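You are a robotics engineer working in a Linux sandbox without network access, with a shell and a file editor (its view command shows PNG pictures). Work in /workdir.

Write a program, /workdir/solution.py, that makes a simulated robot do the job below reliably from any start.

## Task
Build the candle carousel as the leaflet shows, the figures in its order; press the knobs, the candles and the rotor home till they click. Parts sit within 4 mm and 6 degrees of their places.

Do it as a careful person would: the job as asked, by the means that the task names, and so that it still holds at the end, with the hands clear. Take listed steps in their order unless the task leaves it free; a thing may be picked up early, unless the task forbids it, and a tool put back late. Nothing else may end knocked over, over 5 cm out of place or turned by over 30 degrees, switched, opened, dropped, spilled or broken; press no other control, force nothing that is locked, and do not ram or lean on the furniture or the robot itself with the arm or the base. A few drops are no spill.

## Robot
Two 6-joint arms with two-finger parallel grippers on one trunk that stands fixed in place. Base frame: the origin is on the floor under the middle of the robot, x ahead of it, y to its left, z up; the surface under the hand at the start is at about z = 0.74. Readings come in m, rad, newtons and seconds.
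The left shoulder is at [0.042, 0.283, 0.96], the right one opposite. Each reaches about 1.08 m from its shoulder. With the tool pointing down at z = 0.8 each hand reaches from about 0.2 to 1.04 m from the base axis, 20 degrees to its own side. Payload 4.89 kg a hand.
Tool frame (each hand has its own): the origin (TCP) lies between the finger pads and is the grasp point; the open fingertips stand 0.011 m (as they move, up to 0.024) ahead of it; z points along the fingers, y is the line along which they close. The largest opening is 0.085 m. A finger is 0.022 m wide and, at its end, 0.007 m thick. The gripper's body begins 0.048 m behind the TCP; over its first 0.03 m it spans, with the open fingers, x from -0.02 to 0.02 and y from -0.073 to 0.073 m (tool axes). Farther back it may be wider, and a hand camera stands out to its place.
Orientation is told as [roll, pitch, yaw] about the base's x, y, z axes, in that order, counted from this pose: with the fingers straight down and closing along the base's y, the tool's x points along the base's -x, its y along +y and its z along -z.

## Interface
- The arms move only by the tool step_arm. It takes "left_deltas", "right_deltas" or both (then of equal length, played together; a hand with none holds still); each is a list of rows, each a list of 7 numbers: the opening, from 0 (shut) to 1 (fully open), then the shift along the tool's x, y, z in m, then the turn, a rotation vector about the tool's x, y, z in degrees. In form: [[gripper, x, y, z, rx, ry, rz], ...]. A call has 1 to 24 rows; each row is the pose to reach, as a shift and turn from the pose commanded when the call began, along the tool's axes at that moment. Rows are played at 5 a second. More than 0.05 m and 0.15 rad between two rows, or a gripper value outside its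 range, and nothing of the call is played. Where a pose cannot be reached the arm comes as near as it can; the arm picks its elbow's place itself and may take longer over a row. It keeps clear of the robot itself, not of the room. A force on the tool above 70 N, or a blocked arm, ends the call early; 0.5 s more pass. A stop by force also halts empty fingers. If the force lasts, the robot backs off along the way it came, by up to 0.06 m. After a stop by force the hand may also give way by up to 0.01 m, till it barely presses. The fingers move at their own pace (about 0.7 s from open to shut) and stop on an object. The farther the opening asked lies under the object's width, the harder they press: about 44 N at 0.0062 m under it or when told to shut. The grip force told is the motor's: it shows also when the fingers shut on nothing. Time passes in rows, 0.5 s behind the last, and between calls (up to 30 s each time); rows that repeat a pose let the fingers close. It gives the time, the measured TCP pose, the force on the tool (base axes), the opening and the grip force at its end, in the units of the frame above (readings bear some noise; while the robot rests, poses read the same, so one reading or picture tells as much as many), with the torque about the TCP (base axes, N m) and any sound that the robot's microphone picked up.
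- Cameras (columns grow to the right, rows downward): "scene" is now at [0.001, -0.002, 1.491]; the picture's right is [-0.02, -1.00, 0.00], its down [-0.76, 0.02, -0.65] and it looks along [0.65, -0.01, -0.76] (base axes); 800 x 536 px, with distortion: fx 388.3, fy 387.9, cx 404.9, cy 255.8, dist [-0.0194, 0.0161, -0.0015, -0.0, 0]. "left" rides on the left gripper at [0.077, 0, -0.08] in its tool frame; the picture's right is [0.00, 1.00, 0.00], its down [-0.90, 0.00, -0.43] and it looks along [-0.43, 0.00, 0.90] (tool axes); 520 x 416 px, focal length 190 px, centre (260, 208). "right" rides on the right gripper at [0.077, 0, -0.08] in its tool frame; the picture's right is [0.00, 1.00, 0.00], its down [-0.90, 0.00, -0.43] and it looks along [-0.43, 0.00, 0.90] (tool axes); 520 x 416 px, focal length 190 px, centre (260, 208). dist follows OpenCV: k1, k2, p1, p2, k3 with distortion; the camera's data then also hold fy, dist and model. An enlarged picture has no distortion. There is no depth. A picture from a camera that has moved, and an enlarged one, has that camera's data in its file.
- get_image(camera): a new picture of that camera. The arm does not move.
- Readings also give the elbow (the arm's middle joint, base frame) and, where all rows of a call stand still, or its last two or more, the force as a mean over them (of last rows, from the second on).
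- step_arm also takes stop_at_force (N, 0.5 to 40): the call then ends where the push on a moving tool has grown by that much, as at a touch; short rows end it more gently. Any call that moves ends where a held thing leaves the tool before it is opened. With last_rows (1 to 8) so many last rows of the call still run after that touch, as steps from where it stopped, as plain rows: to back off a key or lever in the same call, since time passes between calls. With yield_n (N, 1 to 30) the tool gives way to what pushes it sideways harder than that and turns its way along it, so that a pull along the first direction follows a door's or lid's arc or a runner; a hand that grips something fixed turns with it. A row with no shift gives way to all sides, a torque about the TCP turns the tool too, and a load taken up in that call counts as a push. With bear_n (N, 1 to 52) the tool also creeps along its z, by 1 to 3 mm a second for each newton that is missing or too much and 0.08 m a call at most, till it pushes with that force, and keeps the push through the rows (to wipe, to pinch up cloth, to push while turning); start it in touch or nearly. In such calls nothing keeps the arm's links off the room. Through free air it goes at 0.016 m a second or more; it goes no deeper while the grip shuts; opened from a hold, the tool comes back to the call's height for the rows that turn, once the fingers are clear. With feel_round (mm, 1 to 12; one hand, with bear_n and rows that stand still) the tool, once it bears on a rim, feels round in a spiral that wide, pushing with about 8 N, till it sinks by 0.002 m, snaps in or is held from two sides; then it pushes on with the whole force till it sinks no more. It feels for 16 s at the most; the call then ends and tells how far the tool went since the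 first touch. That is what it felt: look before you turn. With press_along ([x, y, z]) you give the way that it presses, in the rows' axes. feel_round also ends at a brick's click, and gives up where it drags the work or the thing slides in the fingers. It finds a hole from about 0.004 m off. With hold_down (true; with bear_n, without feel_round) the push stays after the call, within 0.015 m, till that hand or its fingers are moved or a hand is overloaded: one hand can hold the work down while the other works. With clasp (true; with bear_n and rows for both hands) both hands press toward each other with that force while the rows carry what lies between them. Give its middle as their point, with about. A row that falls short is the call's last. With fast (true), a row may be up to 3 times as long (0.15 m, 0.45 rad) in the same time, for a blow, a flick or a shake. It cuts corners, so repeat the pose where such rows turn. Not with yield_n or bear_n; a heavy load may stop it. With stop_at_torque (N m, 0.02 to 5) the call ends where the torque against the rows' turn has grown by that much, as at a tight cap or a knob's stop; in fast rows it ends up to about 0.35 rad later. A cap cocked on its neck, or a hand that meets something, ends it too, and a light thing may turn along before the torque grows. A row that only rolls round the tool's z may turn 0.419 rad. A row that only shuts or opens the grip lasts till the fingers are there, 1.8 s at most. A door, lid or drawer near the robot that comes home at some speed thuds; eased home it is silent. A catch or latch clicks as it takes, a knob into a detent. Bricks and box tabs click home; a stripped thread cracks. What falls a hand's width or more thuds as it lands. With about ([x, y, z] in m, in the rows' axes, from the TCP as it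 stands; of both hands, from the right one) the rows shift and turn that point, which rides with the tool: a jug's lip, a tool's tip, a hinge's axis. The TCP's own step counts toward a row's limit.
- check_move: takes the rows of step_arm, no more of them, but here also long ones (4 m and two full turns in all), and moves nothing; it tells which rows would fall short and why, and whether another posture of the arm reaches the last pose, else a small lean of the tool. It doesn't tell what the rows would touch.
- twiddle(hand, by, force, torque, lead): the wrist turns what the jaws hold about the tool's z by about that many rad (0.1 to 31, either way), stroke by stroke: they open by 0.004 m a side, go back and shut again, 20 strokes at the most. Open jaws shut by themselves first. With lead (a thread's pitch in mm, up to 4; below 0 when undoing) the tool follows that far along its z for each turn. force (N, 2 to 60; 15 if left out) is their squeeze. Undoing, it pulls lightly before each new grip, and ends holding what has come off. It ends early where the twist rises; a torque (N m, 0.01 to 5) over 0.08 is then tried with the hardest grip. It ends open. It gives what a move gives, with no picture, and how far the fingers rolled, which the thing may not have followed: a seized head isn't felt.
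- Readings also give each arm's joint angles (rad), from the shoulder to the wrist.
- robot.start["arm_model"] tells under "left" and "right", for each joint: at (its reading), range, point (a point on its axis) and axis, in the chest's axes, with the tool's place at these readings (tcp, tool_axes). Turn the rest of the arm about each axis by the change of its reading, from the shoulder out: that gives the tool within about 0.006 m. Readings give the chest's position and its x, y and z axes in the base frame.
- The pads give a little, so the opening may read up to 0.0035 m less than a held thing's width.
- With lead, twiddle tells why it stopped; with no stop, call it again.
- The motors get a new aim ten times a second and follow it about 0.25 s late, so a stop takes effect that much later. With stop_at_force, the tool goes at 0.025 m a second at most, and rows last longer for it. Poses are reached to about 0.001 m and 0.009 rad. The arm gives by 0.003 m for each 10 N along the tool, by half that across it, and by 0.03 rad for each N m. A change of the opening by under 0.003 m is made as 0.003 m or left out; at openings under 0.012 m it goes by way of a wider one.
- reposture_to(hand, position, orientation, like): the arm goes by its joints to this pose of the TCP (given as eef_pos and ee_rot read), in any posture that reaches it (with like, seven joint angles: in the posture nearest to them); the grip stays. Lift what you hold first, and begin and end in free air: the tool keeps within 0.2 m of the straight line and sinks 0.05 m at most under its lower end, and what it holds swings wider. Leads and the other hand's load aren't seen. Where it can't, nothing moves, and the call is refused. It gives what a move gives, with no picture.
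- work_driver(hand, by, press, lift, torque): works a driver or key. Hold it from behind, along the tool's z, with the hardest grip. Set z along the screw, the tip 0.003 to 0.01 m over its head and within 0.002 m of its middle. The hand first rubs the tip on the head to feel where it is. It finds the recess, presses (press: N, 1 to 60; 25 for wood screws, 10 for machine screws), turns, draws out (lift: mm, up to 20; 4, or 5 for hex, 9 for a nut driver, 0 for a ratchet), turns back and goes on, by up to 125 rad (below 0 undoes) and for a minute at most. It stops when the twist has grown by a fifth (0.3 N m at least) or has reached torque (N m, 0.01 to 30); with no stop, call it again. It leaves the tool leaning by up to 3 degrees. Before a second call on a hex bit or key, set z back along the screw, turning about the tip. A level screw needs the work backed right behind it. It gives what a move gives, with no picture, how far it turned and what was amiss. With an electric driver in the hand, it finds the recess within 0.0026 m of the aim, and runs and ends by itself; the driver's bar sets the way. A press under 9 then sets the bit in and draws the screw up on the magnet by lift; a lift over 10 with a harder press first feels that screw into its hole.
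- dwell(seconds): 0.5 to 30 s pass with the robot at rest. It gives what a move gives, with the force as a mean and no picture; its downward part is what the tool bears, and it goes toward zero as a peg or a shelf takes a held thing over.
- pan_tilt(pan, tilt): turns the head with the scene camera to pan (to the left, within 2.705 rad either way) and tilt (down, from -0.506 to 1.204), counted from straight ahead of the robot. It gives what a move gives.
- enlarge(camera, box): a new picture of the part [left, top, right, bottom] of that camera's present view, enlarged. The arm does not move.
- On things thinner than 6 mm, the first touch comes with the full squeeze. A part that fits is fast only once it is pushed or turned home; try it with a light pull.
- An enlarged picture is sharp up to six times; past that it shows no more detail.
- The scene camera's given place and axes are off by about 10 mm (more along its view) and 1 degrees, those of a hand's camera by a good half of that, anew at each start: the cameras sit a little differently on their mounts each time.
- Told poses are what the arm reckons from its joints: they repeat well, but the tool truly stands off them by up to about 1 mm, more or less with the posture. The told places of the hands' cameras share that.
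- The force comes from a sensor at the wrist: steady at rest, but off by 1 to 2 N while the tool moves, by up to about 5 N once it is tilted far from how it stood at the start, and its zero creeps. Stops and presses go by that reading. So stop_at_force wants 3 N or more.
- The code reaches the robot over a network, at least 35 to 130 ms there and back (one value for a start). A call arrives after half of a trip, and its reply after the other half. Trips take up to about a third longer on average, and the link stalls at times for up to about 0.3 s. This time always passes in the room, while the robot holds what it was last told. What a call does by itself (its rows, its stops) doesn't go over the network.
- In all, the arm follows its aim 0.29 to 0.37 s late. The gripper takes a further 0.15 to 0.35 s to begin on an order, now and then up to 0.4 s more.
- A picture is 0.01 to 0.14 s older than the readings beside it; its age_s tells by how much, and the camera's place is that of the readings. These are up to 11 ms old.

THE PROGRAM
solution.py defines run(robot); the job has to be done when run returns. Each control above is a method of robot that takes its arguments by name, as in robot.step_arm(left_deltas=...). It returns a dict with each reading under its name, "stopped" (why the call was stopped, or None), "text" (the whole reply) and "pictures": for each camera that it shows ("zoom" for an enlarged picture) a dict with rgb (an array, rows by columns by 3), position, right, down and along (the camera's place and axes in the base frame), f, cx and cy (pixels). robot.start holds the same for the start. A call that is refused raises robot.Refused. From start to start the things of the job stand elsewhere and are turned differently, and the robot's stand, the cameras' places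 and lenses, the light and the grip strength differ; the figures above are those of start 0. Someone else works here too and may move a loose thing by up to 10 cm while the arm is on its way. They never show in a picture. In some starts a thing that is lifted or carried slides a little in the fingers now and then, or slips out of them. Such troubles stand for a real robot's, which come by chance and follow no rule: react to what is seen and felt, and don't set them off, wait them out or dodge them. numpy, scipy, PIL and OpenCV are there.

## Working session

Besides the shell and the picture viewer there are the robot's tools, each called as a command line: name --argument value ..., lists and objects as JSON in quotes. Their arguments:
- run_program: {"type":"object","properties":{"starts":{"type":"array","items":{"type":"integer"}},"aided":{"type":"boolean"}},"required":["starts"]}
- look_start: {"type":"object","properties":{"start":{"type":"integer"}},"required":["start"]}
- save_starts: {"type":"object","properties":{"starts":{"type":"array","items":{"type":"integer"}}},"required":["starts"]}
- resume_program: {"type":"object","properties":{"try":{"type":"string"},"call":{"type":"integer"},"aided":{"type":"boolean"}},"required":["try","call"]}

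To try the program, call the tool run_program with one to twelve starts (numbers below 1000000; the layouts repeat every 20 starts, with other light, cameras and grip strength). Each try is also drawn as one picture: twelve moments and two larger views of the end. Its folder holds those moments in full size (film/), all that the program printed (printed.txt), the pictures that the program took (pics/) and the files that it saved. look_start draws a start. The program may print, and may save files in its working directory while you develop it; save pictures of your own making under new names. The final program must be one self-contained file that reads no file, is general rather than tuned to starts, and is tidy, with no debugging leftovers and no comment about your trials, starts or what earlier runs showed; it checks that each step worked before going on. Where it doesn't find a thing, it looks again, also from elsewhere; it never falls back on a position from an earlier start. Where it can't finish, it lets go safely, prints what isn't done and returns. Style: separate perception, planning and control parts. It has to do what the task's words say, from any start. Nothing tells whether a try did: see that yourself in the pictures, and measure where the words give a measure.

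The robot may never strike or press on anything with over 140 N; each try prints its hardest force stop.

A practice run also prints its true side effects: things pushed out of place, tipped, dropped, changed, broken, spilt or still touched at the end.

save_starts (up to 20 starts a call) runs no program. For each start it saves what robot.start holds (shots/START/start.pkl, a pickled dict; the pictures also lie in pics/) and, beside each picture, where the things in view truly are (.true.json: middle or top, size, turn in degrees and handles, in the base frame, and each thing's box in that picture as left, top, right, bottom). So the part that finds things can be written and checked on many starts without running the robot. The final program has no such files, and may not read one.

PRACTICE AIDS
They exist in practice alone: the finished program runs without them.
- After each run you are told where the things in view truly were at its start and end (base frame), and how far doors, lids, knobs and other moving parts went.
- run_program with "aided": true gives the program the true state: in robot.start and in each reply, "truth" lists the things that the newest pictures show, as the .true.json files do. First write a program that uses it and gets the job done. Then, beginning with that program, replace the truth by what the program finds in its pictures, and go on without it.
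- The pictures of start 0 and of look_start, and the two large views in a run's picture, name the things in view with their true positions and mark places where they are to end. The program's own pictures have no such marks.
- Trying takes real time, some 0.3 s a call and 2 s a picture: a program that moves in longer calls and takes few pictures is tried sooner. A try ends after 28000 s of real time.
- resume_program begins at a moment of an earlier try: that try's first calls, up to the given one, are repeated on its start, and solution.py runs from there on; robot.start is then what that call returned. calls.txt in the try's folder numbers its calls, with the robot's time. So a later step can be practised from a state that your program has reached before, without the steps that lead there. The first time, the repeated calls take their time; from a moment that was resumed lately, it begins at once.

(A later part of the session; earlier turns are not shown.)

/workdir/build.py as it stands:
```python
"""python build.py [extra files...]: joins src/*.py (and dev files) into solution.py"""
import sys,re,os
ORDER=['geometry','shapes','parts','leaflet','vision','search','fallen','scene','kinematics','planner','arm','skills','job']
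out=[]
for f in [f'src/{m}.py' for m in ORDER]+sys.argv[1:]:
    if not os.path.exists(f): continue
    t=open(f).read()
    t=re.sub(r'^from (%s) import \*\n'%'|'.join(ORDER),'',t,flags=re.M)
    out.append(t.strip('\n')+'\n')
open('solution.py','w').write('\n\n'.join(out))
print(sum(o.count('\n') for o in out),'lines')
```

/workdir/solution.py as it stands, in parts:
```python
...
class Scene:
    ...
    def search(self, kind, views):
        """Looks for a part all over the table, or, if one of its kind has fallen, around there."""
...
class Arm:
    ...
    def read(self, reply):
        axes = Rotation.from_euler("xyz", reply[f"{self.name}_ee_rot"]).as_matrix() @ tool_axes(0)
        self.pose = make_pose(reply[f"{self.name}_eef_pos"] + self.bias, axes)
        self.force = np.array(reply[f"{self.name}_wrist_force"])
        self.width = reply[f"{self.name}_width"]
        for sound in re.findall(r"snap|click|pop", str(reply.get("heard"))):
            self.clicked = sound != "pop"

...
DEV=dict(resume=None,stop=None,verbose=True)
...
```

```bash
cd /workdir && awk '/STEP 15 /,0' runs/056_start130/full.txt | grep -v "sharpen\|measure_seated \(cand\|knob\|post\|gnome\|fir\|snow\|cross\|turn\)" | cut -c1-140 | tail -28; grep -B6 -A3 "no room to look" runs/056_start133/full.txt | cut -c1-140
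```

```text
[759]  plan rotor left pick -2/-0/0 place -1/0/0 cost 0.5 
[771]   fit#315 measure_seated spindle q0.83 [-0.2 -0.3  0.   0.2 -0.4  0. ]
[775]   fit#317 measure_resting rotor q0.93 [-0. -0.  0. -0. -0. -0.]
[778]   fit#318 take rotor q0.94 [ 0.   0.2 -0.3 -0.  -0.   0. ]
[778]   fit#319 take rotor q0.93 [ 0.   0.1 -0.1 -0.  -0.   0. ]
[780]   fit#320 measure_gripped rotor q0.91 [-0.1  0.2 -0.   0.2 -0.  -0.1]
[787]   fit#322 measure_seated spindle q0.86 [ 0.2  0.2 -0.   0.5  0.1 -0. ]
[789]   fit#323 refined rotor q0.85 [ 0.  -0.1  0.1  0.  -0.   0.1]
[789]   fit#324 refined rotor q0.85 [-0.  -0.   0.2  0.  -0.1  0.1]
[795]   sink True F [ 0.6 -0.9  0.3] part [ -1.8  -0.3 193.2]
[796]   play 2 6 True F [ 0.5 -1.1 -0.4] w16.0 err [-0.  -0.4  0.3] part [ -1.9  -0.1 189.2]
[797]   play 7 6 False F [ 0.6 -0.6  1.6] w16.0 err [ 0.3 -0.6 -0. ] part [ -2.1  -0.5 187.4]
[803]   ! heard: snap
[812]   fit#326 measure_seated spindle q0.72 [ 0.1  0.4 -0.  -0.3 -1.5 -0. ]
[812]   fit#327 measure_seated rotor q0.88 [ 0.5  0.3  0.4  0.9  1.5 -0.7]
[812]   NOT HOME rotor [ -3.2  -4.7   0.3   1.6   0.4 -90.2]
[812]  built rotor [-3.2 -4.7  0. ] lean 0.6
[821]   fit#329 measure_seated spindle q0.85 [ 0.1 -0.2 -0.   0.7 -0.3  0. ]
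[821]   fit#340 measure_seated rotor q0.73 [-0.6 -0.1  0.1 -0.5 -0.5  0.1]
[821]   OFF AXIS 2.6 [-2.6 -0.1] bar [-0.8 -0.2]
[821]   OFF AXIS 2.6 [-2.6 -0.1] bar [-0.8 -0.2]
[821]   OFF AXIS 2.6 [-2.6 -0.1] bar [-0.8 -0.2]
[821]   OFF AXIS 2.6 [-2.6 -0.1] bar [-0.8 -0.2]
[821]   OFF AXIS 2.6 [-2.6 -0.1] bar [-0.8 -0.2]
[821]   OFF AXIS 2.6 [-2.6 -0.1] bar [-0.8 -0.2]
[823]   OFF AXIS 2.6 [-2.6 -0.1] bar [-0.8 -0.2]
The carousel is built.
END t=1093 open []
[279]   fit#117 measure_tipped turntable q0.79 [-0.6  0.6 -0.1 -1.4 -1.7  0. ]
[279]   fit#118 measure_tipped peg q0.00 [0. 0. 0. 0. 0. 0.]
[279]   peg tipped -1.8 fig out/on/up [-0.4 -1.  -9. ] lean 6.7 z 46.1
[283]   fit#119 measure_tipped turntable q0.68 [-0.3  0.2 -0.3  0.2  0.2 -0.9]
[283]   fit#120 measure_tipped peg q0.00 [0. 0. 0. 0. 0. 0.]
[283]   peg tipped -1.8 fig out/on/up [  0.   0. -10.] lean 6.4 z 45.9
Trouble: there is no room to look.
[295]   fit#121 sharpen base q0.94 [-0.   0.2 -0.2  0.   0.  -0. ]
[295]   fit#122 measure_seated spindle q0.96 [-0.1  0.   0.  -2.  -6.2  0. ]
[295]   fit#123 measure_seated turntable q0.90 [ 0.9 -1.4  0.4  4.2  1.2 -1.6]
```

```bash
cd /workdir && cp -r src tmp/src_v18 && python build.py && python - <<'E'
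import ast,re,builtins
t=open('solution.py').read(); tree=ast.parse(t)
print('long lines',sum(len(l)>120 for l in t.split('\n')))
print('suspicious',[l.strip()[:90] for l in t.split('\n') if re.search(r'\b(open\(|pickle|DEV|truth|aided|trial|debug|TODO|start \d|layout|imwrite|sleep)',l)])
names={n.id for n in ast.walk(tree) if isinstance(n,ast.Name) and isinstance(n.ctx,ast.Load)}|{n.attr for n in ast.walk(tree) if isinstance(n,ast.Attribute) and isinstance(n.ctx,ast.Load)}
defs=[n.name for n in ast.walk(tree) if isinstance(n,(ast.FunctionDef,ast.ClassDef))]+[x.id for n in tree.body if isinstance(n,ast.Assign) for tg in n.targets for x in ast.walk(tg) if isinstance(x,ast.Name)]
print('unused',[d for d in defs if d not in names and not d.startswith('__')])
print([l.strip() for l in t.split('\n') if 'print(' in l])
E
sed -n 1,32p solution.py; grep -n "^# [A-Z].*" solution.py | grep -i "part [0-9]\|job\|Geometry\|leaflet\|shapes" | cut -c1-130
```

```text
3143 lines
long lines 0
suspicious ['trials = posed(kind, Rotation.from_rotvec(2 * steps[:, 3:] / kind.length).as_matrix() @ po', 'pose = trials[colour_scores(kind, trials, views).argmax()]']
unused []
['print(f"Trouble: {newest}.")', 'print(f"Trouble: {trouble}.")', 'print(f"Not done: {\', \'.join(step.kind.name for step in self.open_steps)}.")', 'print("Not done: centring the rotor.")', 'print("The carousel is built.")']
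"""Builds the candle carousel as its leaflet shows.

Perception finds the parts by their colours and fits their shapes to the edges that the hand cameras see. Planning
chooses arm, grasp and route. Control takes each part, feels it onto its seat and checks it there. After any trouble
the robot takes a fresh look, and goes on with the first step of the leaflet that is still open.
"""
import functools
import itertools
import re
from collections import Counter
from dataclasses import dataclass, replace

import cv2
import numpy as np
from scipy import ndimage
from scipy.spatial import cKDTree
from scipy.spatial.transform import Rotation

# ======================================================================================
# Geometry. Poses are 4 x 4 matrices; lengths are in metres and angles in radians.
# ======================================================================================

MM = 1e-3
DEG = np.pi / 180
UP = np.array([0.0, 0.0, 1.0])
END_OVER_END = np.diag([1.0, -1.0, -1.0])


def make_pose(position=(0, 0, 0), axes=None):
    pose = np.eye(4)
    pose[:3, 3] = position
    if axes is not None:
20:# Geometry. Poses are 4 x 4 matrices; lengths are in metres and angles in radians.
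109:# Shapes: solids that can tell their outline as a camera sees it.
284:# The kit: shapes and colours of its parts (mm, origin under the middle of the foot).
423:# A leaflet stand: a plate, and a sheet that leans back along x from the plate's front edge.
454:# The leaflet's steps, in their order.
487:# Perception, part 1: views, and fitting a known shape to the edges in them.
800:# Perception, part 2: searching the table for things.
1075:# Perception, part 3: searching for a part that has fallen, and may rest anyhow on anything.
1204:# Perception, part 4: keeping track of the build, the loose parts and what a hand holds.
1686:# Planning, part 1: the arm's postures.
1753:# Planning, part 2: free room and routes.
1912:# Planning, part 3: how to hold a part so that it can be both taken and put in.
2302:# Planning, part 4: the way down onto a seat.
2382:# Control, part 1: one arm.
2543:# Control, part 2: getting about and looking.
2692:# Control, part 3: taking parts and putting them in.
3064:# The job: the leaflet step by step, with a fresh look at everything whenever a step fails.
```

```bash
cd /workdir && grep -n -B8 -A3 "trials = " src/fallen.py | cut -c1-130; sed -i 's/\btrials\b/nearby/g' src/fallen.py && grep -c "\bnearby\b" src/fallen.py && python build.py && python -c "import ast;ast.parse(open('/workdir/solution.py').read())" && md5sum solution.py && cp solution.py tmp/final_a.py
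```

```text
33-    cores = random.choice(spots, count, p=shares ** 4 / np.sum(shares ** 4))
34-    poses = posed(kind, Rotation.from_euler("ZYZ", angles).as_matrix(), cores)
35-    poses = poses[np.minimum(poses[:, 2, 3], poses[:, 2, 3] + poses[:, 2, 2] * kind.height) > floor - 6 * MM]
36-    scores, found = colour_scores(kind, poses, views), []
37-    while len(found) < limit and scores.max(initial=0) > 0.1:
38-        pose = poses[scores.argmax()]
39-        for spread in np.array([5, 5, 3, 3, 2, 1]) * MM:
40-            steps = random.normal(0, spread, (200, 6)) * np.linspace(0, 1, 200)[:, None] ** 0.3
41:            trials = posed(kind, Rotation.from_rotvec(2 * steps[:, 3:] / kind.length).as_matrix() @ pose[:3, :3],
42-                           transform(pose, kind.core) + steps[:, :3])
43-            pose = trials[colour_scores(kind, trials, views).argmax()]
44-        found.append(pose)
2
3143 lines
6de3fbb0bb9001d8a565a7e7cef20163  solution.py
```

run_program --starts '[137,138,139,140,141,142,143,144]'

```text
start 137: the program ran to its end; ended at 1083 s after 869 calls; force stops 0; side effects: none; picture: runs/057_start137/film.png
truly, at the start (base frame, m): carousel base middle [0.699, -0.046, 0.756], turned -90.0 degrees; spindle bearing middle [0.563, -0.163, 0.749], turned 145.0 degrees; carousel spindle middle [0.873, -0.284, 0.832], turned 94.0 degrees; carousel turntable middle [0.565, 0.178, 0.752], turned 73.0 degrees; wooden fir middle [0.736, -0.343, 0.766], turned -65.0 degrees; wooden snowman middle [0.721, -0.271, 0.763], turned 76.0 degrees; wooden gnome middle [0.945, -0.331, 0.766], turned 16.0 degrees; carousel post middle [0.868, -0.215, 0.819], turned 94.0 degrees; carousel post middle [0.878, -0.353, 0.819], turned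 94.0 degrees; carousel crossbar middle [0.862, -0.028, 0.745], turned -70.0 degrees; post knob middle [0.532, 0.002, 0.749], turned -52.0 degrees; post knob middle [0.623, -0.243, 0.749], turned 165.0 degrees; carousel rotor middle [0.728, 0.261, 0.761], turned -92.0 degrees; carousel candle middle [0.816, -0.219, 0.778], turned 94.0 degrees; carousel candle middle [0.82, -0.265, 0.778], turned 94.0 degrees; carousel candle middle [0.823, -0.311, 0.778], turned 94.0 degrees
truly, at the end (base frame, m): carousel base middle [0.699, -0.046, 0.756], turned -90.0 degrees; spindle bearing middle [0.7, -0.046, 0.767], turned 149.0 degrees; carousel spindle middle [0.699, -0.046, 0.85], turned 91.0 degrees; carousel turntable middle [0.699, -0.046, 0.796], turned 29.0 degrees; wooden fir middle [0.716, -0.078, 0.817], turned 52.0 degrees; wooden snowman middle [0.717, -0.015, 0.814], turned 78.0 degrees; wooden gnome middle [0.663, -0.046, 0.817], turned 46.0 degrees; carousel post middle [0.699, -0.12, 0.832], turned 90.0 degrees; carousel post middle [0.699, 0.028, 0.832], turned 90.0 degrees; carousel crossbar middle [0.7, -0.046, 0.888], turned -90.0 degrees; post knob middle [0.699, -0.12, 0.906], turned 165.0 degrees; post knob middle [0.699, 0.028, 0.906], turned -165.0 degrees; carousel rotor middle [0.698, -0.044, 0.947], turned -90.0 degrees; carousel candle middle [0.762, 0.007, 0.791], turned 120.0 degrees; carousel candle middle [0.762, -0.099, 0.791], turned 105.0 degrees; carousel candle middle [0.636, -0.098, 0.791], turned 20.0 degrees
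The carousel is built.

start 138: the program ran to its end; ended at 1063 s after 827 calls; force stops 0; side effects: none; picture: runs/057_start138/film.png
truly, at the start (base frame, m): carousel base middle [0.604, 0.074, 0.756], turned -90.0 degrees; spindle bearing middle [0.581, -0.173, 0.749], turned -145.0 degrees; carousel spindle middle [0.763, -0.162, 0.832], turned 79.0 degrees; carousel turntable middle [0.502, 0.283, 0.752], turned -96.0 degrees; wooden fir middle [0.392, -0.002, 0.766], turned 161.0 degrees; wooden snowman middle [0.487, -0.179, 0.763], turned -154.0 degrees; wooden gnome middle [0.517, -0.058, 0.766], turned 78.0 degrees; carousel post middle [0.776, -0.094, 0.819], turned 79.0 degrees; carousel post middle [0.75, -0.23, 0.819], turned 79.0 degrees; carousel crossbar middle [0.767, 0.097, 0.745], turned -90.0 degrees; post knob middle [0.434, -0.245, 0.749], turned -174.0 degrees; post knob middle [0.462, 0.034, 0.749], turned -148.0 degrees; carousel rotor middle [0.689, 0.297, 0.761], turned 76.0 degrees; carousel candle middle [0.725, -0.084, 0.778], turned 79.0 degrees; carousel candle middle [0.716, -0.129, 0.778], turned 79.0 degrees; carousel candle middle [0.707, -0.174, 0.778], turned 79.0 degrees
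truly, at the end (base frame, m): carousel base middle [0.604, 0.073, 0.756], turned -90.0 degrees; carousel spindle middle [0.605, 0.073, 0.85], turned 75.0 degrees; carousel turntable middle [0.604, 0.072, 0.796], turned -87.0 degrees; wooden fir middle [0.625, 0.042, 0.817], turned 41.0 degrees; wooden snowman middle [0.621, 0.105, 0.814], turned -154.0 degrees; wooden gnome middle [0.569, 0.071, 0.817], turned 123.0 degrees; carousel post middle [0.604, -0.001, 0.832], turned 75.0 degrees; carousel post middle [0.604, 0.147, 0.832], turned 75.0 degrees; carousel crossbar middle [0.604, 0.073, 0.888], turned -90.0 degrees; post knob middle [0.604, -0.001, 0.906], turned -29.0 degrees; post knob middle [0.604, 0.147, 0.906], turned 60.0 degrees; carousel rotor middle [0.606, 0.074, 0.947], turned 90.0 degrees; carousel candle middle [0.667, 0.126, 0.791], turned 75.0 degrees; carousel candle middle [0.666, 0.02, 0.791], turned 135.0 degrees; carousel candle middle [0.541, 0.021, 0.791], turned 75.0 degrees; carousel candle middle [0.541, 0.126, 0.791], turned 120.0 degrees
The carousel is built.

start 139: the program ran to its end; ended at 985 s after 788 calls; force stops 0; side effects: none; picture: runs/057_start139/film.png
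truly, at the start (base frame, m): carousel base middle [0.668, -0.019, 0.756], turned -88.0 degrees; spindle bearing middle [0.643, -0.319, 0.749], turned 36.0 degrees; carousel spindle middle [0.82, -0.242, 0.832], turned 89.0 degrees; carousel turntable middle [0.478, 0.148, 0.752], turned 21.0 degrees; wooden fir middle [0.825, 0.018, 0.766], turned 2.0 degrees; wooden snowman middle [0.533, -0.24, 0.763], turned 161.0 degrees; wooden gnome middle [0.569, -0.151, 0.766], turned 13.0 degrees; carousel post middle [0.822, -0.173, 0.819], turned 89.0 degrees; carousel post middle [0.819, -0.311, 0.819], turned 89.0 degrees; carousel crossbar middle [0.484, -0.045, 0.745], turned 95.0 degrees; post knob middle [0.417, -0.254, 0.749], turned -8.0 degrees; post knob middle [0.592, -0.254, 0.749], turned 47.0 degrees; carousel rotor middle [0.746, 0.193, 0.761], turned 103.0 degrees; carousel candle middle [0.77, -0.172, 0.778], turned 89.0 degrees; carousel candle middle [0.769, -0.218, 0.778], turned 89.0 degrees; carousel candle middle [0.768, -0.264, 0.778], turned 89.0 degrees
truly, at the end (base frame, m): carousel base middle [0.669, -0.019, 0.756], turned -88.0 degrees; spindle bearing middle [0.669, -0.019, 0.767], turned 33.0 degrees; carousel spindle middle [0.668, -0.018, 0.85], turned 89.0 degrees; carousel turntable middle [0.668, -0.019, 0.796], turned 29.0 degrees; wooden fir middle [0.685, -0.051, 0.818], turned 49.0 degrees; wooden snowman middle [0.687, 0.012, 0.814], turned 166.0 degrees; wooden gnome middle [0.632, -0.018, 0.816], turned 45.0 degrees; carousel post middle [0.671, -0.093, 0.832], turned 92.0 degrees; carousel post middle [0.667, 0.055, 0.832], turned 91.0 degrees; carousel crossbar middle [0.669, -0.019, 0.888], turned 92.0 degrees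; post knob middle [0.671, -0.093, 0.906], turned 167.0 degrees; post knob middle [0.667, 0.055, 0.906], turned -163.0 degrees; carousel rotor middle [0.667, -0.017, 0.947], turned 92.0 degrees; carousel candle middle [0.73, 0.035, 0.791], turned 92.0 degrees; carousel candle middle [0.733, -0.07, 0.791], turned 92.0 degrees; carousel candle middle [0.607, -0.073, 0.791], turned 2.0 degrees
The carousel is built.

start 140: the program ran to its end; ended at 1086 s after 811 calls; force stops 0; side effects: none; picture: runs/057_start140/film.png
truly, at the start (base frame, m): carousel base middle [0.595, 0.049, 0.756], turned -180.0 degrees; spindle bearing middle [0.435, -0.036, 0.749], turned -100.0 degrees; carousel spindle middle [0.751, -0.215, 0.832], turned 96.0 degrees; carousel turntable middle [0.536, 0.243, 0.752], turned 62.0 degrees; wooden fir middle [0.525, -0.183, 0.766], turned -50.0 degrees; wooden snowman middle [0.454, -0.135, 0.763], turned 124.0 degrees; wooden gnome middle [0.405, -0.149, 0.766], turned 91.0 degrees; carousel post middle [0.744, -0.146, 0.819], turned 96.0 degrees; carousel post middle [0.758, -0.284, 0.819], turned 96.0 degrees; carousel crossbar middle [0.755, 0.056, 0.745], turned -93.0 degrees; post knob middle [0.435, -0.268, 0.749], turned -110.0 degrees; post knob middle [0.415, -0.074, 0.749], turned 171.0 degrees; carousel rotor middle [0.709, 0.251, 0.761], turned 86.0 degrees; carousel candle middle [0.692, -0.152, 0.778], turned 96.0 degrees; carousel candle middle [0.697, -0.197, 0.778], turned 96.0 degrees; carousel candle middle [0.701, -0.243, 0.778], turned 96.0 degrees
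truly, at the end (base frame, m): carousel base middle [0.595, 0.049, 0.756], turned -180.0 degrees; carousel spindle middle [0.596, 0.048, 0.85], turned 95.0 degrees; carousel turntable middle [0.597, 0.048, 0.796], turned 35.0 degrees; wooden fir middle [0.617, 0.018, 0.816], turned 160.0 degrees; wooden snowman middle [0.612, 0.081, 0.815], turned 128.0 degrees; wooden gnome middle [0.561, 0.045, 0.817], turned 136.0 degrees; carousel post middle [0.521, 0.048, 0.832], turned 91.0 degrees; carousel post middle [0.67, 0.05, 0.832], turned 46.0 degrees; carousel crossbar middle [0.595, 0.048, 0.888], turned -179.0 degrees; post knob middle [0.521, 0.048, 0.906], turned -150.0 degrees; post knob middle [0.67, 0.05, 0.906], turned -41.0 degrees; carousel rotor middle [0.597, 0.047, 0.947], turned 90.0 degrees; carousel candle middle [0.649, -0.014, 0.791], turned 90.0 degrees; carousel candle middle [0.543, -0.015, 0.791], turned 60.0 degrees; carousel candle middle [0.542, 0.111, 0.791], turned 120.0 degrees; carousel candle middle [0.648, 0.112, 0.791], turned 86.0 degrees
The carousel is built.

start 141: the program ran to its end; ended at 1191 s after 830 calls; force stops 0; side effects: none; picture: runs/057_start141/film.png
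truly, at the start (base frame, m): carousel base middle [0.423, 0.051, 0.756], turned 122.0 degrees; spindle bearing middle [0.652, -0.296, 0.749], turned -140.0 degrees; carousel spindle middle [0.672, -0.148, 0.832], turned 92.0 degrees; carousel turntable middle [0.489, 0.288, 0.752], turned -157.0 degrees; wooden fir middle [0.409, -0.14, 0.766], turned -166.0 degrees; wooden snowman middle [0.55, -0.278, 0.763], turned 140.0 degrees; wooden gnome middle [0.546, -0.177, 0.766], turned 55.0 degrees; carousel post middle [0.669, -0.079, 0.819], turned 92.0 degrees; carousel post middle [0.675, -0.217, 0.819], turned 92.0 degrees; carousel crossbar middle [0.684, 0.107, 0.745], turned -109.0 degrees; post knob middle [0.867, -0.204, 0.749], turned 33.0 degrees; post knob middle [0.776, -0.166, 0.749], turned 1.0 degrees; carousel rotor middle [0.672, 0.306, 0.761], turned 101.0 degrees; carousel candle middle [0.617, -0.081, 0.778], turned 92.0 degrees; carousel candle middle [0.619, -0.127, 0.778], turned 92.0 degrees; carousel candle middle [0.621, -0.173, 0.778], turned 92.0 degrees
truly, at the end (base frame, m): carousel base middle [0.423, 0.051, 0.756], turned 122.0 degrees; spindle bearing middle [0.424, 0.051, 0.767], turned -139.0 degrees; carousel spindle middle [0.425, 0.051, 0.85], turned 90.0 degrees; carousel turntable middle [0.425, 0.05, 0.796], turned -86.0 degrees; wooden fir middle [0.445, 0.02, 0.817], turned -165.0 degrees; wooden snowman middle [0.44, 0.083, 0.814], turned 112.0 degrees; wooden gnome middle [0.389, 0.048, 0.817], turned -140.0 degrees; carousel post middle [0.463, -0.011, 0.832], turned 92.0 degrees; carousel post middle [0.384, 0.114, 0.832], turned 92.0 degrees; carousel crossbar middle [0.424, 0.051, 0.888], turned -58.0 degrees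; post knob middle [0.384, 0.114, 0.906], turned 46.0 degrees; post knob middle [0.463, -0.011, 0.906], turned -58.0 degrees; carousel rotor middle [0.426, 0.051, 0.947], turned 122.0 degrees; carousel candle middle [0.448, 0.129, 0.791], turned 92.0 degrees; carousel candle middle [0.505, 0.04, 0.791], turned 107.0 degrees; carousel candle middle [0.398, -0.027, 0.791], turned 92.0 degrees
Trouble: the turntable slid in the fingers.
The carousel is built.

start 142: the program ran to its end; ended at 1164 s after 829 calls; force stops 0; side effects: none; picture: runs/057_start142/film.png
truly, at the start (base frame, m): carousel base middle [0.541, 0.015, 0.756], turned 67.0 degrees; spindle bearing middle [0.667, -0.163, 0.749], turned -150.0 degrees; carousel spindle middle [0.859, -0.254, 0.832], turned 79.0 degrees; carousel turntable middle [0.643, 0.259, 0.752], turned -70.0 degrees; wooden fir middle [0.711, -0.289, 0.766], turned 105.0 degrees; wooden snowman middle [0.928, -0.392, 0.763], turned -1.0 degrees; wooden gnome middle [0.744, -0.032, 0.766], turned -31.0 degrees; carousel post middle [0.872, -0.186, 0.819], turned 79.0 degrees; carousel post middle [0.846, -0.321, 0.819], turned 79.0 degrees; carousel crossbar middle [0.804, 0.07, 0.745], turned -179.0 degrees; post knob middle [0.589, -0.397, 0.749], turned -7.0 degrees; post knob middle [0.718, 0.013, 0.749], turned -92.0 degrees; carousel rotor middle [0.81, 0.181, 0.761], turned 86.0 degrees; carousel candle middle [0.821, -0.176, 0.778], turned 79.0 degrees; carousel candle middle [0.812, -0.221, 0.778], turned 79.0 degrees; carousel candle middle [0.803, -0.266, 0.778], turned 79.0 degrees
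truly, at the end (base frame, m): carousel base middle [0.541, 0.015, 0.756], turned 67.0 degrees; spindle bearing middle [0.542, 0.015, 0.767], turned -128.0 degrees; carousel spindle middle [0.542, 0.016, 0.85], turned 82.0 degrees; carousel turntable middle [0.543, 0.015, 0.796], turned -88.0 degrees; wooden fir middle [0.562, -0.015, 0.817], turned -159.0 degrees; wooden snowman middle [0.56, 0.048, 0.814], turned 6.0 degrees; wooden gnome middle [0.507, 0.014, 0.817], turned -58.0 degrees; carousel post middle [0.512, -0.052, 0.832], turned 82.0 degrees; carousel post middle [0.571, 0.083, 0.832], turned 82.0 degrees; carousel crossbar middle [0.542, 0.015, 0.888], turned -113.0 degrees; post knob middle [0.571, 0.083, 0.906], turned -20.0 degrees; post knob middle [0.512, -0.052, 0.906], turned -54.0 degrees; carousel rotor middle [0.542, 0.016, 0.947], turned 67.0 degrees; carousel candle middle [0.62, 0.039, 0.791], turned 96.0 degrees; carousel candle middle [0.578, -0.058, 0.791], turned 80.0 degrees; carousel candle middle [0.463, -0.008, 0.791], turned 81.0 degrees
The carousel is built.

start 143: the program ran to its end; ended at 1031 s after 773 calls; force stops 0; side effects: none; picture: runs/057_start143/film.png
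truly, at the start (base frame, m): carousel base middle [0.663, 0.089, 0.756], turned -82.0 degrees; spindle bearing middle [0.712, -0.075, 0.749], turned -16.0 degrees; carousel spindle middle [0.805, -0.198, 0.832], turned 86.0 degrees; carousel turntable middle [0.53, 0.305, 0.752], turned 31.0 degrees; wooden fir middle [0.59, -0.071, 0.766], turned -151.0 degrees; wooden snowman middle [0.471, -0.254, 0.763], turned 102.0 degrees; wooden gnome middle [0.514, -0.155, 0.766], turned 13.0 degrees; carousel post middle [0.81, -0.129, 0.819], turned 86.0 degrees; carousel post middle [0.801, -0.267, 0.819], turned 86.0 degrees; carousel crossbar middle [0.818, 0.077, 0.745], turned 82.0 degrees; post knob middle [0.485, 0.117, 0.749], turned 124.0 degrees; post knob middle [0.516, -0.02, 0.749], turned -144.0 degrees; carousel rotor middle [0.713, 0.322, 0.761], turned 0.0 degrees; carousel candle middle [0.758, -0.126, 0.778], turned 86.0 degrees; carousel candle middle [0.755, -0.172, 0.778], turned 86.0 degrees; carousel candle middle [0.752, -0.217, 0.778], turned 86.0 degrees
truly, at the end (base frame, m): carousel base middle [0.663, 0.089, 0.756], turned -82.0 degrees; spindle bearing middle [0.663, 0.089, 0.767], turned -25.0 degrees; carousel spindle middle [0.664, 0.089, 0.85], turned 83.0 degrees; carousel turntable middle [0.663, 0.089, 0.796], turned 38.0 degrees; wooden fir middle [0.686, 0.061, 0.817], turned -127.0 degrees; wooden snowman middle [0.677, 0.123, 0.814], turned 111.0 degrees; wooden gnome middle [0.627, 0.084, 0.817], turned 67.0 degrees; carousel post middle [0.673, 0.015, 0.832], turned 113.0 degrees; carousel post middle [0.653, 0.162, 0.832], turned 83.0 degrees; carousel crossbar middle [0.663, 0.088, 0.888], turned 98.0 degrees;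 post knob middle [0.673, 0.015, 0.906], turned -172.0 degrees; post knob middle [0.653, 0.162, 0.906], turned 68.0 degrees; carousel rotor middle [0.664, 0.089, 0.947], turned 8.0 degrees; carousel candle middle [0.718, 0.15, 0.791], turned 68.0 degrees; carousel candle middle [0.732, 0.045, 0.791], turned 98.0 degrees; carousel candle middle [0.608, 0.028, 0.791], turned 112.0 degrees
The carousel is built.

start 144: the program ran to its end; ended at 1432 s after 900 calls; force stops 0; side effects: none; picture: runs/057_start144/film.png
truly, at the start (base frame, m): carousel base middle [0.655, -0.077, 0.756], turned -94.0 degrees; spindle bearing middle [0.513, -0.128, 0.749], turned 14.0 degrees; carousel spindle middle [0.765, -0.331, 0.832], turned 85.0 degrees; carousel turntable middle [0.493, 0.121, 0.752], turned -9.0 degrees; wooden fir middle [0.511, -0.227, 0.766], turned -36.0 degrees; wooden snowman middle [0.57, -0.276, 0.763], turned 27.0 degrees; wooden gnome middle [0.97, -0.354, 0.766], turned 53.0 degrees; carousel post middle [0.772, -0.263, 0.819], turned 85.0 degrees; carousel post middle [0.759, -0.4, 0.819], turned 85.0 degrees; carousel crossbar middle [0.827, -0.107, 0.745], turned 83.0 degrees; post knob middle [0.593, -0.227, 0.749], turned 106.0 degrees; post knob middle [0.43, -0.334, 0.749], turned -5.0 degrees; carousel rotor middle [0.729, 0.205, 0.761], turned 83.0 degrees; carousel candle middle [0.72, -0.258, 0.778], turned 85.0 degrees; carousel candle middle [0.716, -0.303, 0.778], turned 85.0 degrees; carousel candle middle [0.711, -0.349, 0.778], turned 85.0 degrees
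truly, at the end (base frame, m): carousel base middle [0.655, -0.077, 0.756], turned -94.0 degrees; spindle bearing middle [0.654, -0.077, 0.767], turned 1.0 degrees; carousel spindle middle [0.648, -0.075, 0.85], turned 142.0 degrees; carousel turntable middle [0.652, -0.076, 0.796], turned -97.0 degrees; wooden fir middle [0.663, -0.109, 0.819], turned -39.0 degrees; wooden snowman middle [0.672, -0.046, 0.815], turned -37.0 degrees; wooden gnome middle [0.614, -0.071, 0.814], turned 51.0 degrees; carousel post middle [0.65, -0.151, 0.832], turned 86.0 degrees; carousel post middle [0.659, -0.002, 0.832], turned 86.0 degrees; carousel crossbar middle [0.421, 0.119, 0.745], turned -75.0 degrees; post knob middle [0.593, -0.227, 0.749], turned 106.0 degrees; post knob middle [0.43, -0.334, 0.749], turned -5.0 degrees; carousel rotor middle [0.729, 0.205, 0.761], turned 83.0 degrees; carousel candle middle [0.72, -0.258, 0.778], turned 85.0 degrees; carousel candle middle [0.716, -0.303, 0.778], turned 85.0 degrees; carousel candle middle [0.711, -0.349, 0.778], turned 85.0 degrees
Trouble: the spindle slid in the fingers.
Trouble: the spindle does not go in.
Trouble: the turntable is not where it was.
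Trouble: the crossbar slid in the fingers.
Trouble: the spindle has keeled over.
Trouble: the spindle has keeled over.
Trouble: the spindle has keeled over.
Trouble: the spindle has keeled over.
Trouble: the spindle has keeled over.
Trouble: the spindle has keeled over.
Trouble: the spindle has keeled over.
Trouble: the spindle has keeled over.
Trouble: the spindle has keeled over.
Not done: crossbar, knob, knob, candle, candle, candle, candle, rotor.
```

View /workdir/runs/057_start144/film.png

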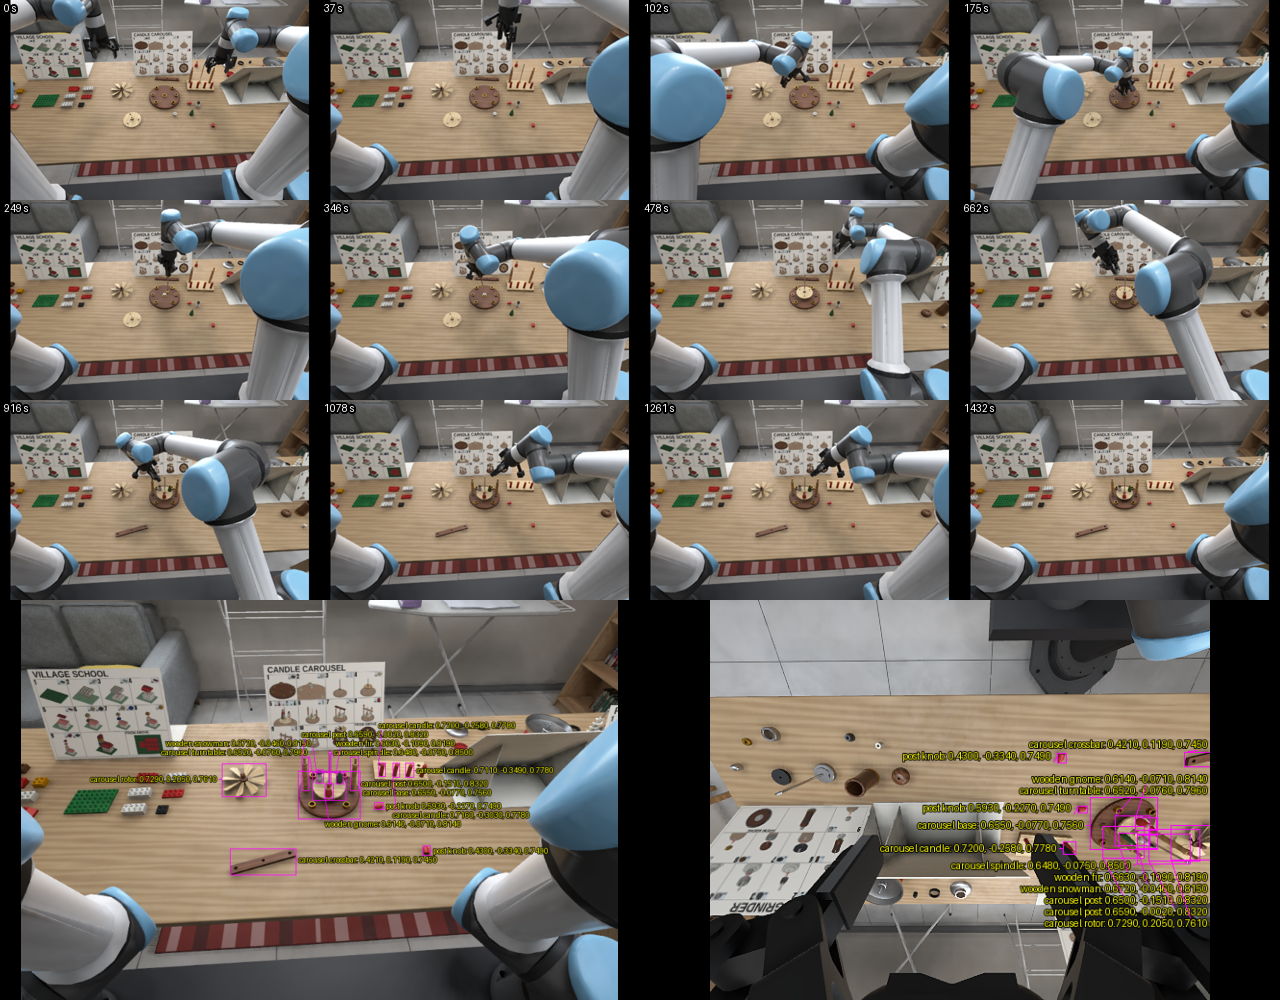

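```bash
cd /workdir; ls runs/057_start144 | head; ls runs/057_start144/pics | wc -l; ls runs/057_start144/pics | tail -4; wc -l runs/057_start144/calls.txt; sed -n '600,606p' runs/057_start144/calls.txt | cut -c1-300
```

```text
calls.txt
film
film.png
pics
printed.txt
solution.py
634
952_zoom.json
952_zoom.png
954_zoom.json
954_zoom.png
900 runs/057_start144/calls.txt
600 832.3 s step_arm
601 833.2 s step_arm
602 834.4 s step_arm
603 836.5 s step_arm
604 837.4 s step_arm
605 838.8 s step_arm
606 840.5 s step_arm
```

```bash
cd /workdir && awk '$2>840 && $2<1130' runs/057_start144/calls.txt | awk '{printf "%s:%s%s ", $1, int($2), ($4=="enlarge"?"E":"")}' | fold -w 220; echo; ls runs/057_start144/pics/*.png | sed 's/.*\///' | sort -n | awk -F_ '$1>640 && $1<800 {printf "%s ",$1}' | fold -w 220; echo; cat runs/057_start144/pics/954_zoom.json | cut -c1-500
```

```text
606:840 607:843 608:843E 609:843E 610:845 611:845E 612:845E 613:850 614:850E 615:852 616:852E 617:853 618:856 619:856E 620:858 621:858E 622:860 623:864 624:864E 625:864E 626:866 627:866E 628:866E 629:868 630:868E 631:870
 632:873 633:873E 634:877 635:877E 636:881 637:881E 638:885 639:886E 640:891 641:891E 642:893 643:895 644:897 645:898 646:899 647:901 648:907 649:910 650:910E 651:911 652:911E 653:913 654:916 655:917 656:919 657:921 658:
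923 659:925 660:925E 661:929 662:929E 663:933 664:933E 665:937 666:938E 667:940 668:945 669:948 670:948E 671:952 672:952E 673:956 674:956E 675:960 676:960E 677:968 678:970 679:970E 680:972 681:972E 682:973 683:977 684:97
8 685:979 686:982 687:983 688:986 689:986E 690:990 691:990E 692:994 693:994E 694:998 695:998E 696:1000 697:1006 698:1009 699:1009E 700:1013 701:1013E 702:1017 703:1017E 704:1021 705:1021E 706:1029 707:1032 708:1032E 709:
1033 710:1033E 711:1034 712:1038 713:1039 714:1041 715:1043 716:1044 717:1047 718:1047E 719:1051 720:1051E 721:1055 722:1055E 723:1059 724:1059E 725:1062 726:1067 727:1070 728:1070E 729:1074 730:1074E 731:1078 732:1078E 
733:1082 734:1082E 735:1090 736:1093 737:1093E 738:1094 739:1094E 740:1095 741:1099 742:1100 743:1102 744:1104 745:1105 746:1108 747:1108E 748:1112 749:1112E 750:1116 751:1116E 752:1120 753:1120E 754:1123 755:1128 
654 655 657 658 660 662 665 667 670 671 673 674 677 680 682 684 686 688 697 699 708 710 712 714 718 720 722 724 728 730 738 740 742 744 748 750 752 755 758 760 768 770 772 774 778 780 783 785 788 790 798 
{"position": [0.7034, -0.2144, 1.0554], "right": [-0.9398, -0.3417, 0.0051], "down": [-0.2131, 0.5979, 0.7727], "along": [-0.2671, 0.7251, -0.6347], "f": 367.8, "cx": 264.8, "cy": 362.6, "age_s": 0.029}
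```

```bash
cd /workdir && cat > tmp/mont.py <<'E'
import sys,cv2,numpy as np
run=sys.argv[1]; cols=int(sys.argv[2]); w=int(sys.argv[3]); ims=[]
for n in sys.argv[4:]:
    im=cv2.imread('/workdir/runs/%s/pics/%03d_zoom.png'%(run,int(n))); im=cv2.resize(im,(w,w*4//5),interpolation=cv2.INTER_AREA)
    cv2.putText(im,n,(4,16),0,.55,(0,255,255),2); ims.append(im)
while len(ims)%cols: ims.append(ims[0]*0)
cv2.imwrite('/workdir/tmp/a.png',np.vstack([np.hstack(ims[i:i+cols]) for i in range(0,len(ims),cols)]))
E
python tmp/mont.py 057_start144 5 300 654 660 662 665 667 670 673 677 680 682 684 686 688 697 699 708 710 712 714 718
```

```text
(no output)
```

View /workdir/tmp/a.png

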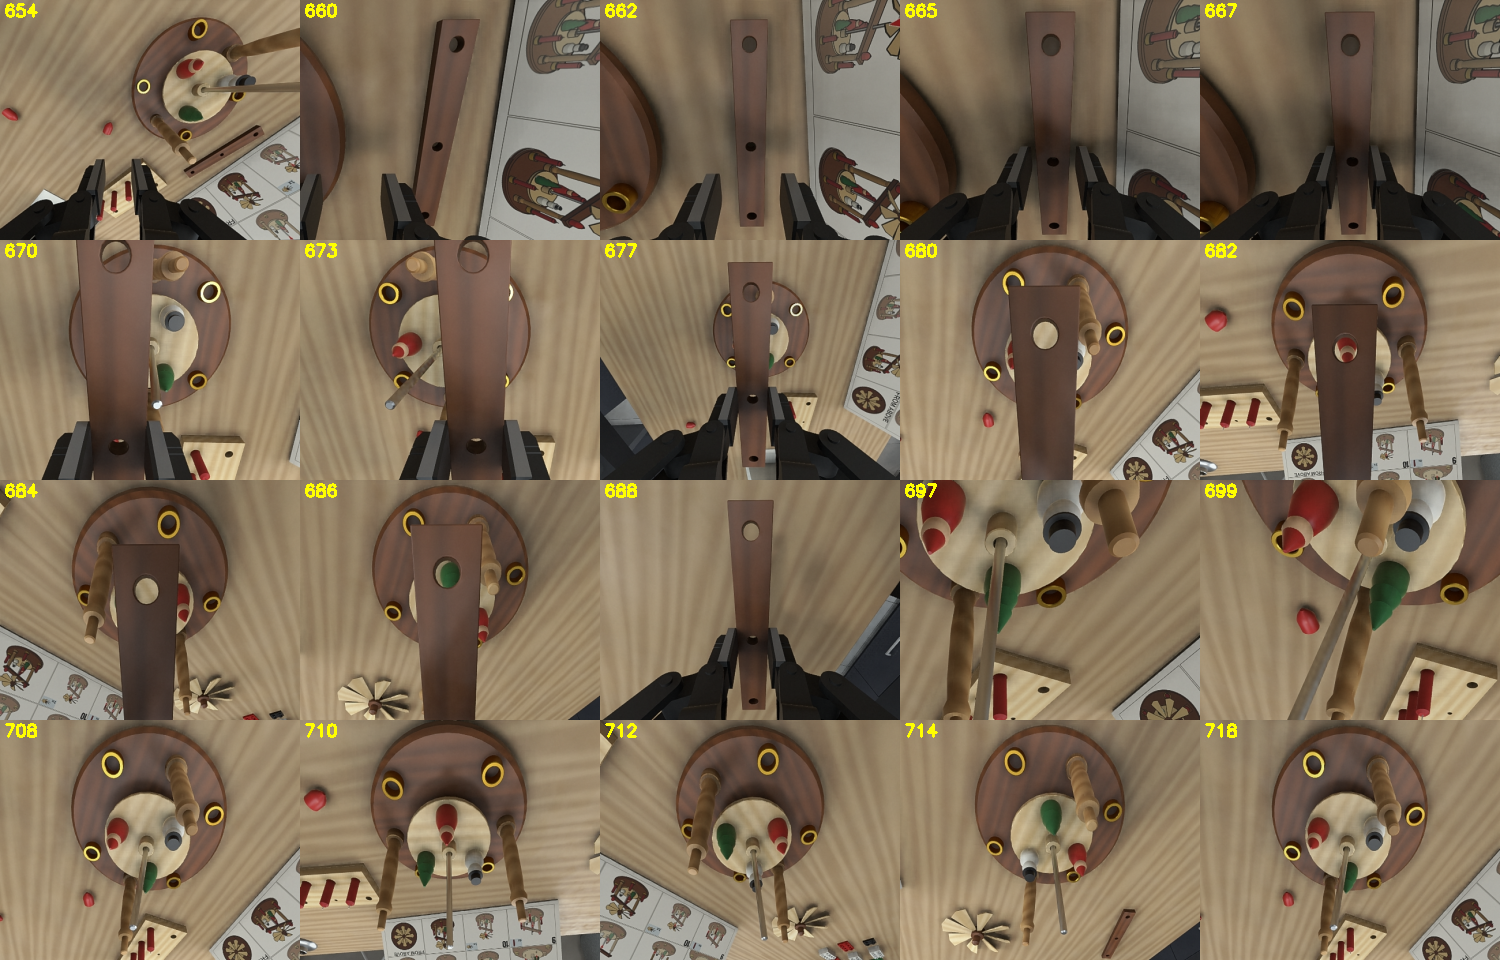

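save_starts --starts '[144]'

```text
shots/144: start.pkl, pics/000_scene.true.json, pics/000_right.true.json, pics/000_left.true.json
```

```bash
cd /workdir && ls runs/057_start144/pics/*.png | sed 's/.*\///' | sort -n | head -36 | tr '\n' ' '; echo; grep -n "^def find_base" -A28 src/search.py; grep -n "^def recalibrate" -A12 src/search.py
```

```text
000_left.png 000_right.png 000_scene.png 005_zoom.png 006_zoom.png 008_zoom.png 010_zoom.png 012_zoom.png 013_zoom.png 016_zoom.png 017_zoom.png 019_zoom.png 020_zoom.png 025_zoom.png 026_zoom.png 029_zoom.png 030_zoom.png 032_zoom.png 033_zoom.png 036_zoom.png 037_zoom.png 039_zoom.png 040_zoom.png 044_zoom.png 047_zoom.png 049_zoom.png 052_zoom.png 054_zoom.png 063_zoom.png 066_zoom.png 068_zoom.png 071_zoom.png 073_zoom.png 077_zoom.png 079_zoom.png 083_zoom.png 
154:def find_base(cameras, views):
155-    """Finds the base and uses it to correct the cameras' mounts."""
156-    for camera in cameras:
157-        camera.table_tone = table_tone([view for view in views if view.camera is camera])
158-    for rough in candidates(BASE, False, views, TABLE_HEIGHT, 3):
159-        sightings = []
160-        for camera in cameras:
161-            own = [view for view in views if view.camera is camera]
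162-            camera.correction = np.eye(4)
163-            base = Thing(BASE, aligned(BASE, rough, own, 18 * MM, turn_known=False))
164-            for slack in (12 * MM, 4 * MM):
165-                base = calibrate(own, base, slack, ROUGH_BASE_DOUBT)
166-            sightings += [(view, base) for view in own if view.shows(view.project(base.middle))]
167-        for _, seen in sightings:
168-            seen.pose = nearest_turn(seen, base.pose)
169-        base = calibrate(views, base, 3 * MM, ROUGH_BASE_DOUBT, sightings)
170-        if base.quality > 0.7:
171-            return base
172-    return None
173-
174-
175-def recalibrate(views, base):
176-    """Corrects a camera's mount anew, from close views of the base."""
177-    sightings = []
178-    for view in views:
179-        sweeps = [(row, 4) for row in shifts(*np.eye(3) * 3 * MM)]
180-        start = Thing(BASE, best_aligned(BASE, pose_grid(base.pose, *sweeps), [view], 3 * MM)[1])
181-        seen = fit(start, [view], np.diag([0.005] * 3 + [0.02] * 3), slack=3 * MM)
182-        if seen.quality > 0.7:
175:def recalibrate(views, base):
176-    """Corrects a camera's mount anew, from close views of the base."""
177-    sightings = []
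178-    for view in views:
179-        sweeps = [(row, 4) for row in shifts(*np.eye(3) * 3 * MM)]
180-        start = Thing(BASE, best_aligned(BASE, pose_grid(base.pose, *sweeps), [view], 3 * MM)[1])
181-        seen = fit(start, [view], np.diag([0.005] * 3 + [0.02] * 3), slack=3 * MM)
182-        if seen.quality > 0.7:
183-            sightings.append((view, seen))
184-    return calibrate(views, base, 2 * MM, CLOSE_BASE_DOUBT, sightings)
185-
186-
187-def table_top(views, floor):
```

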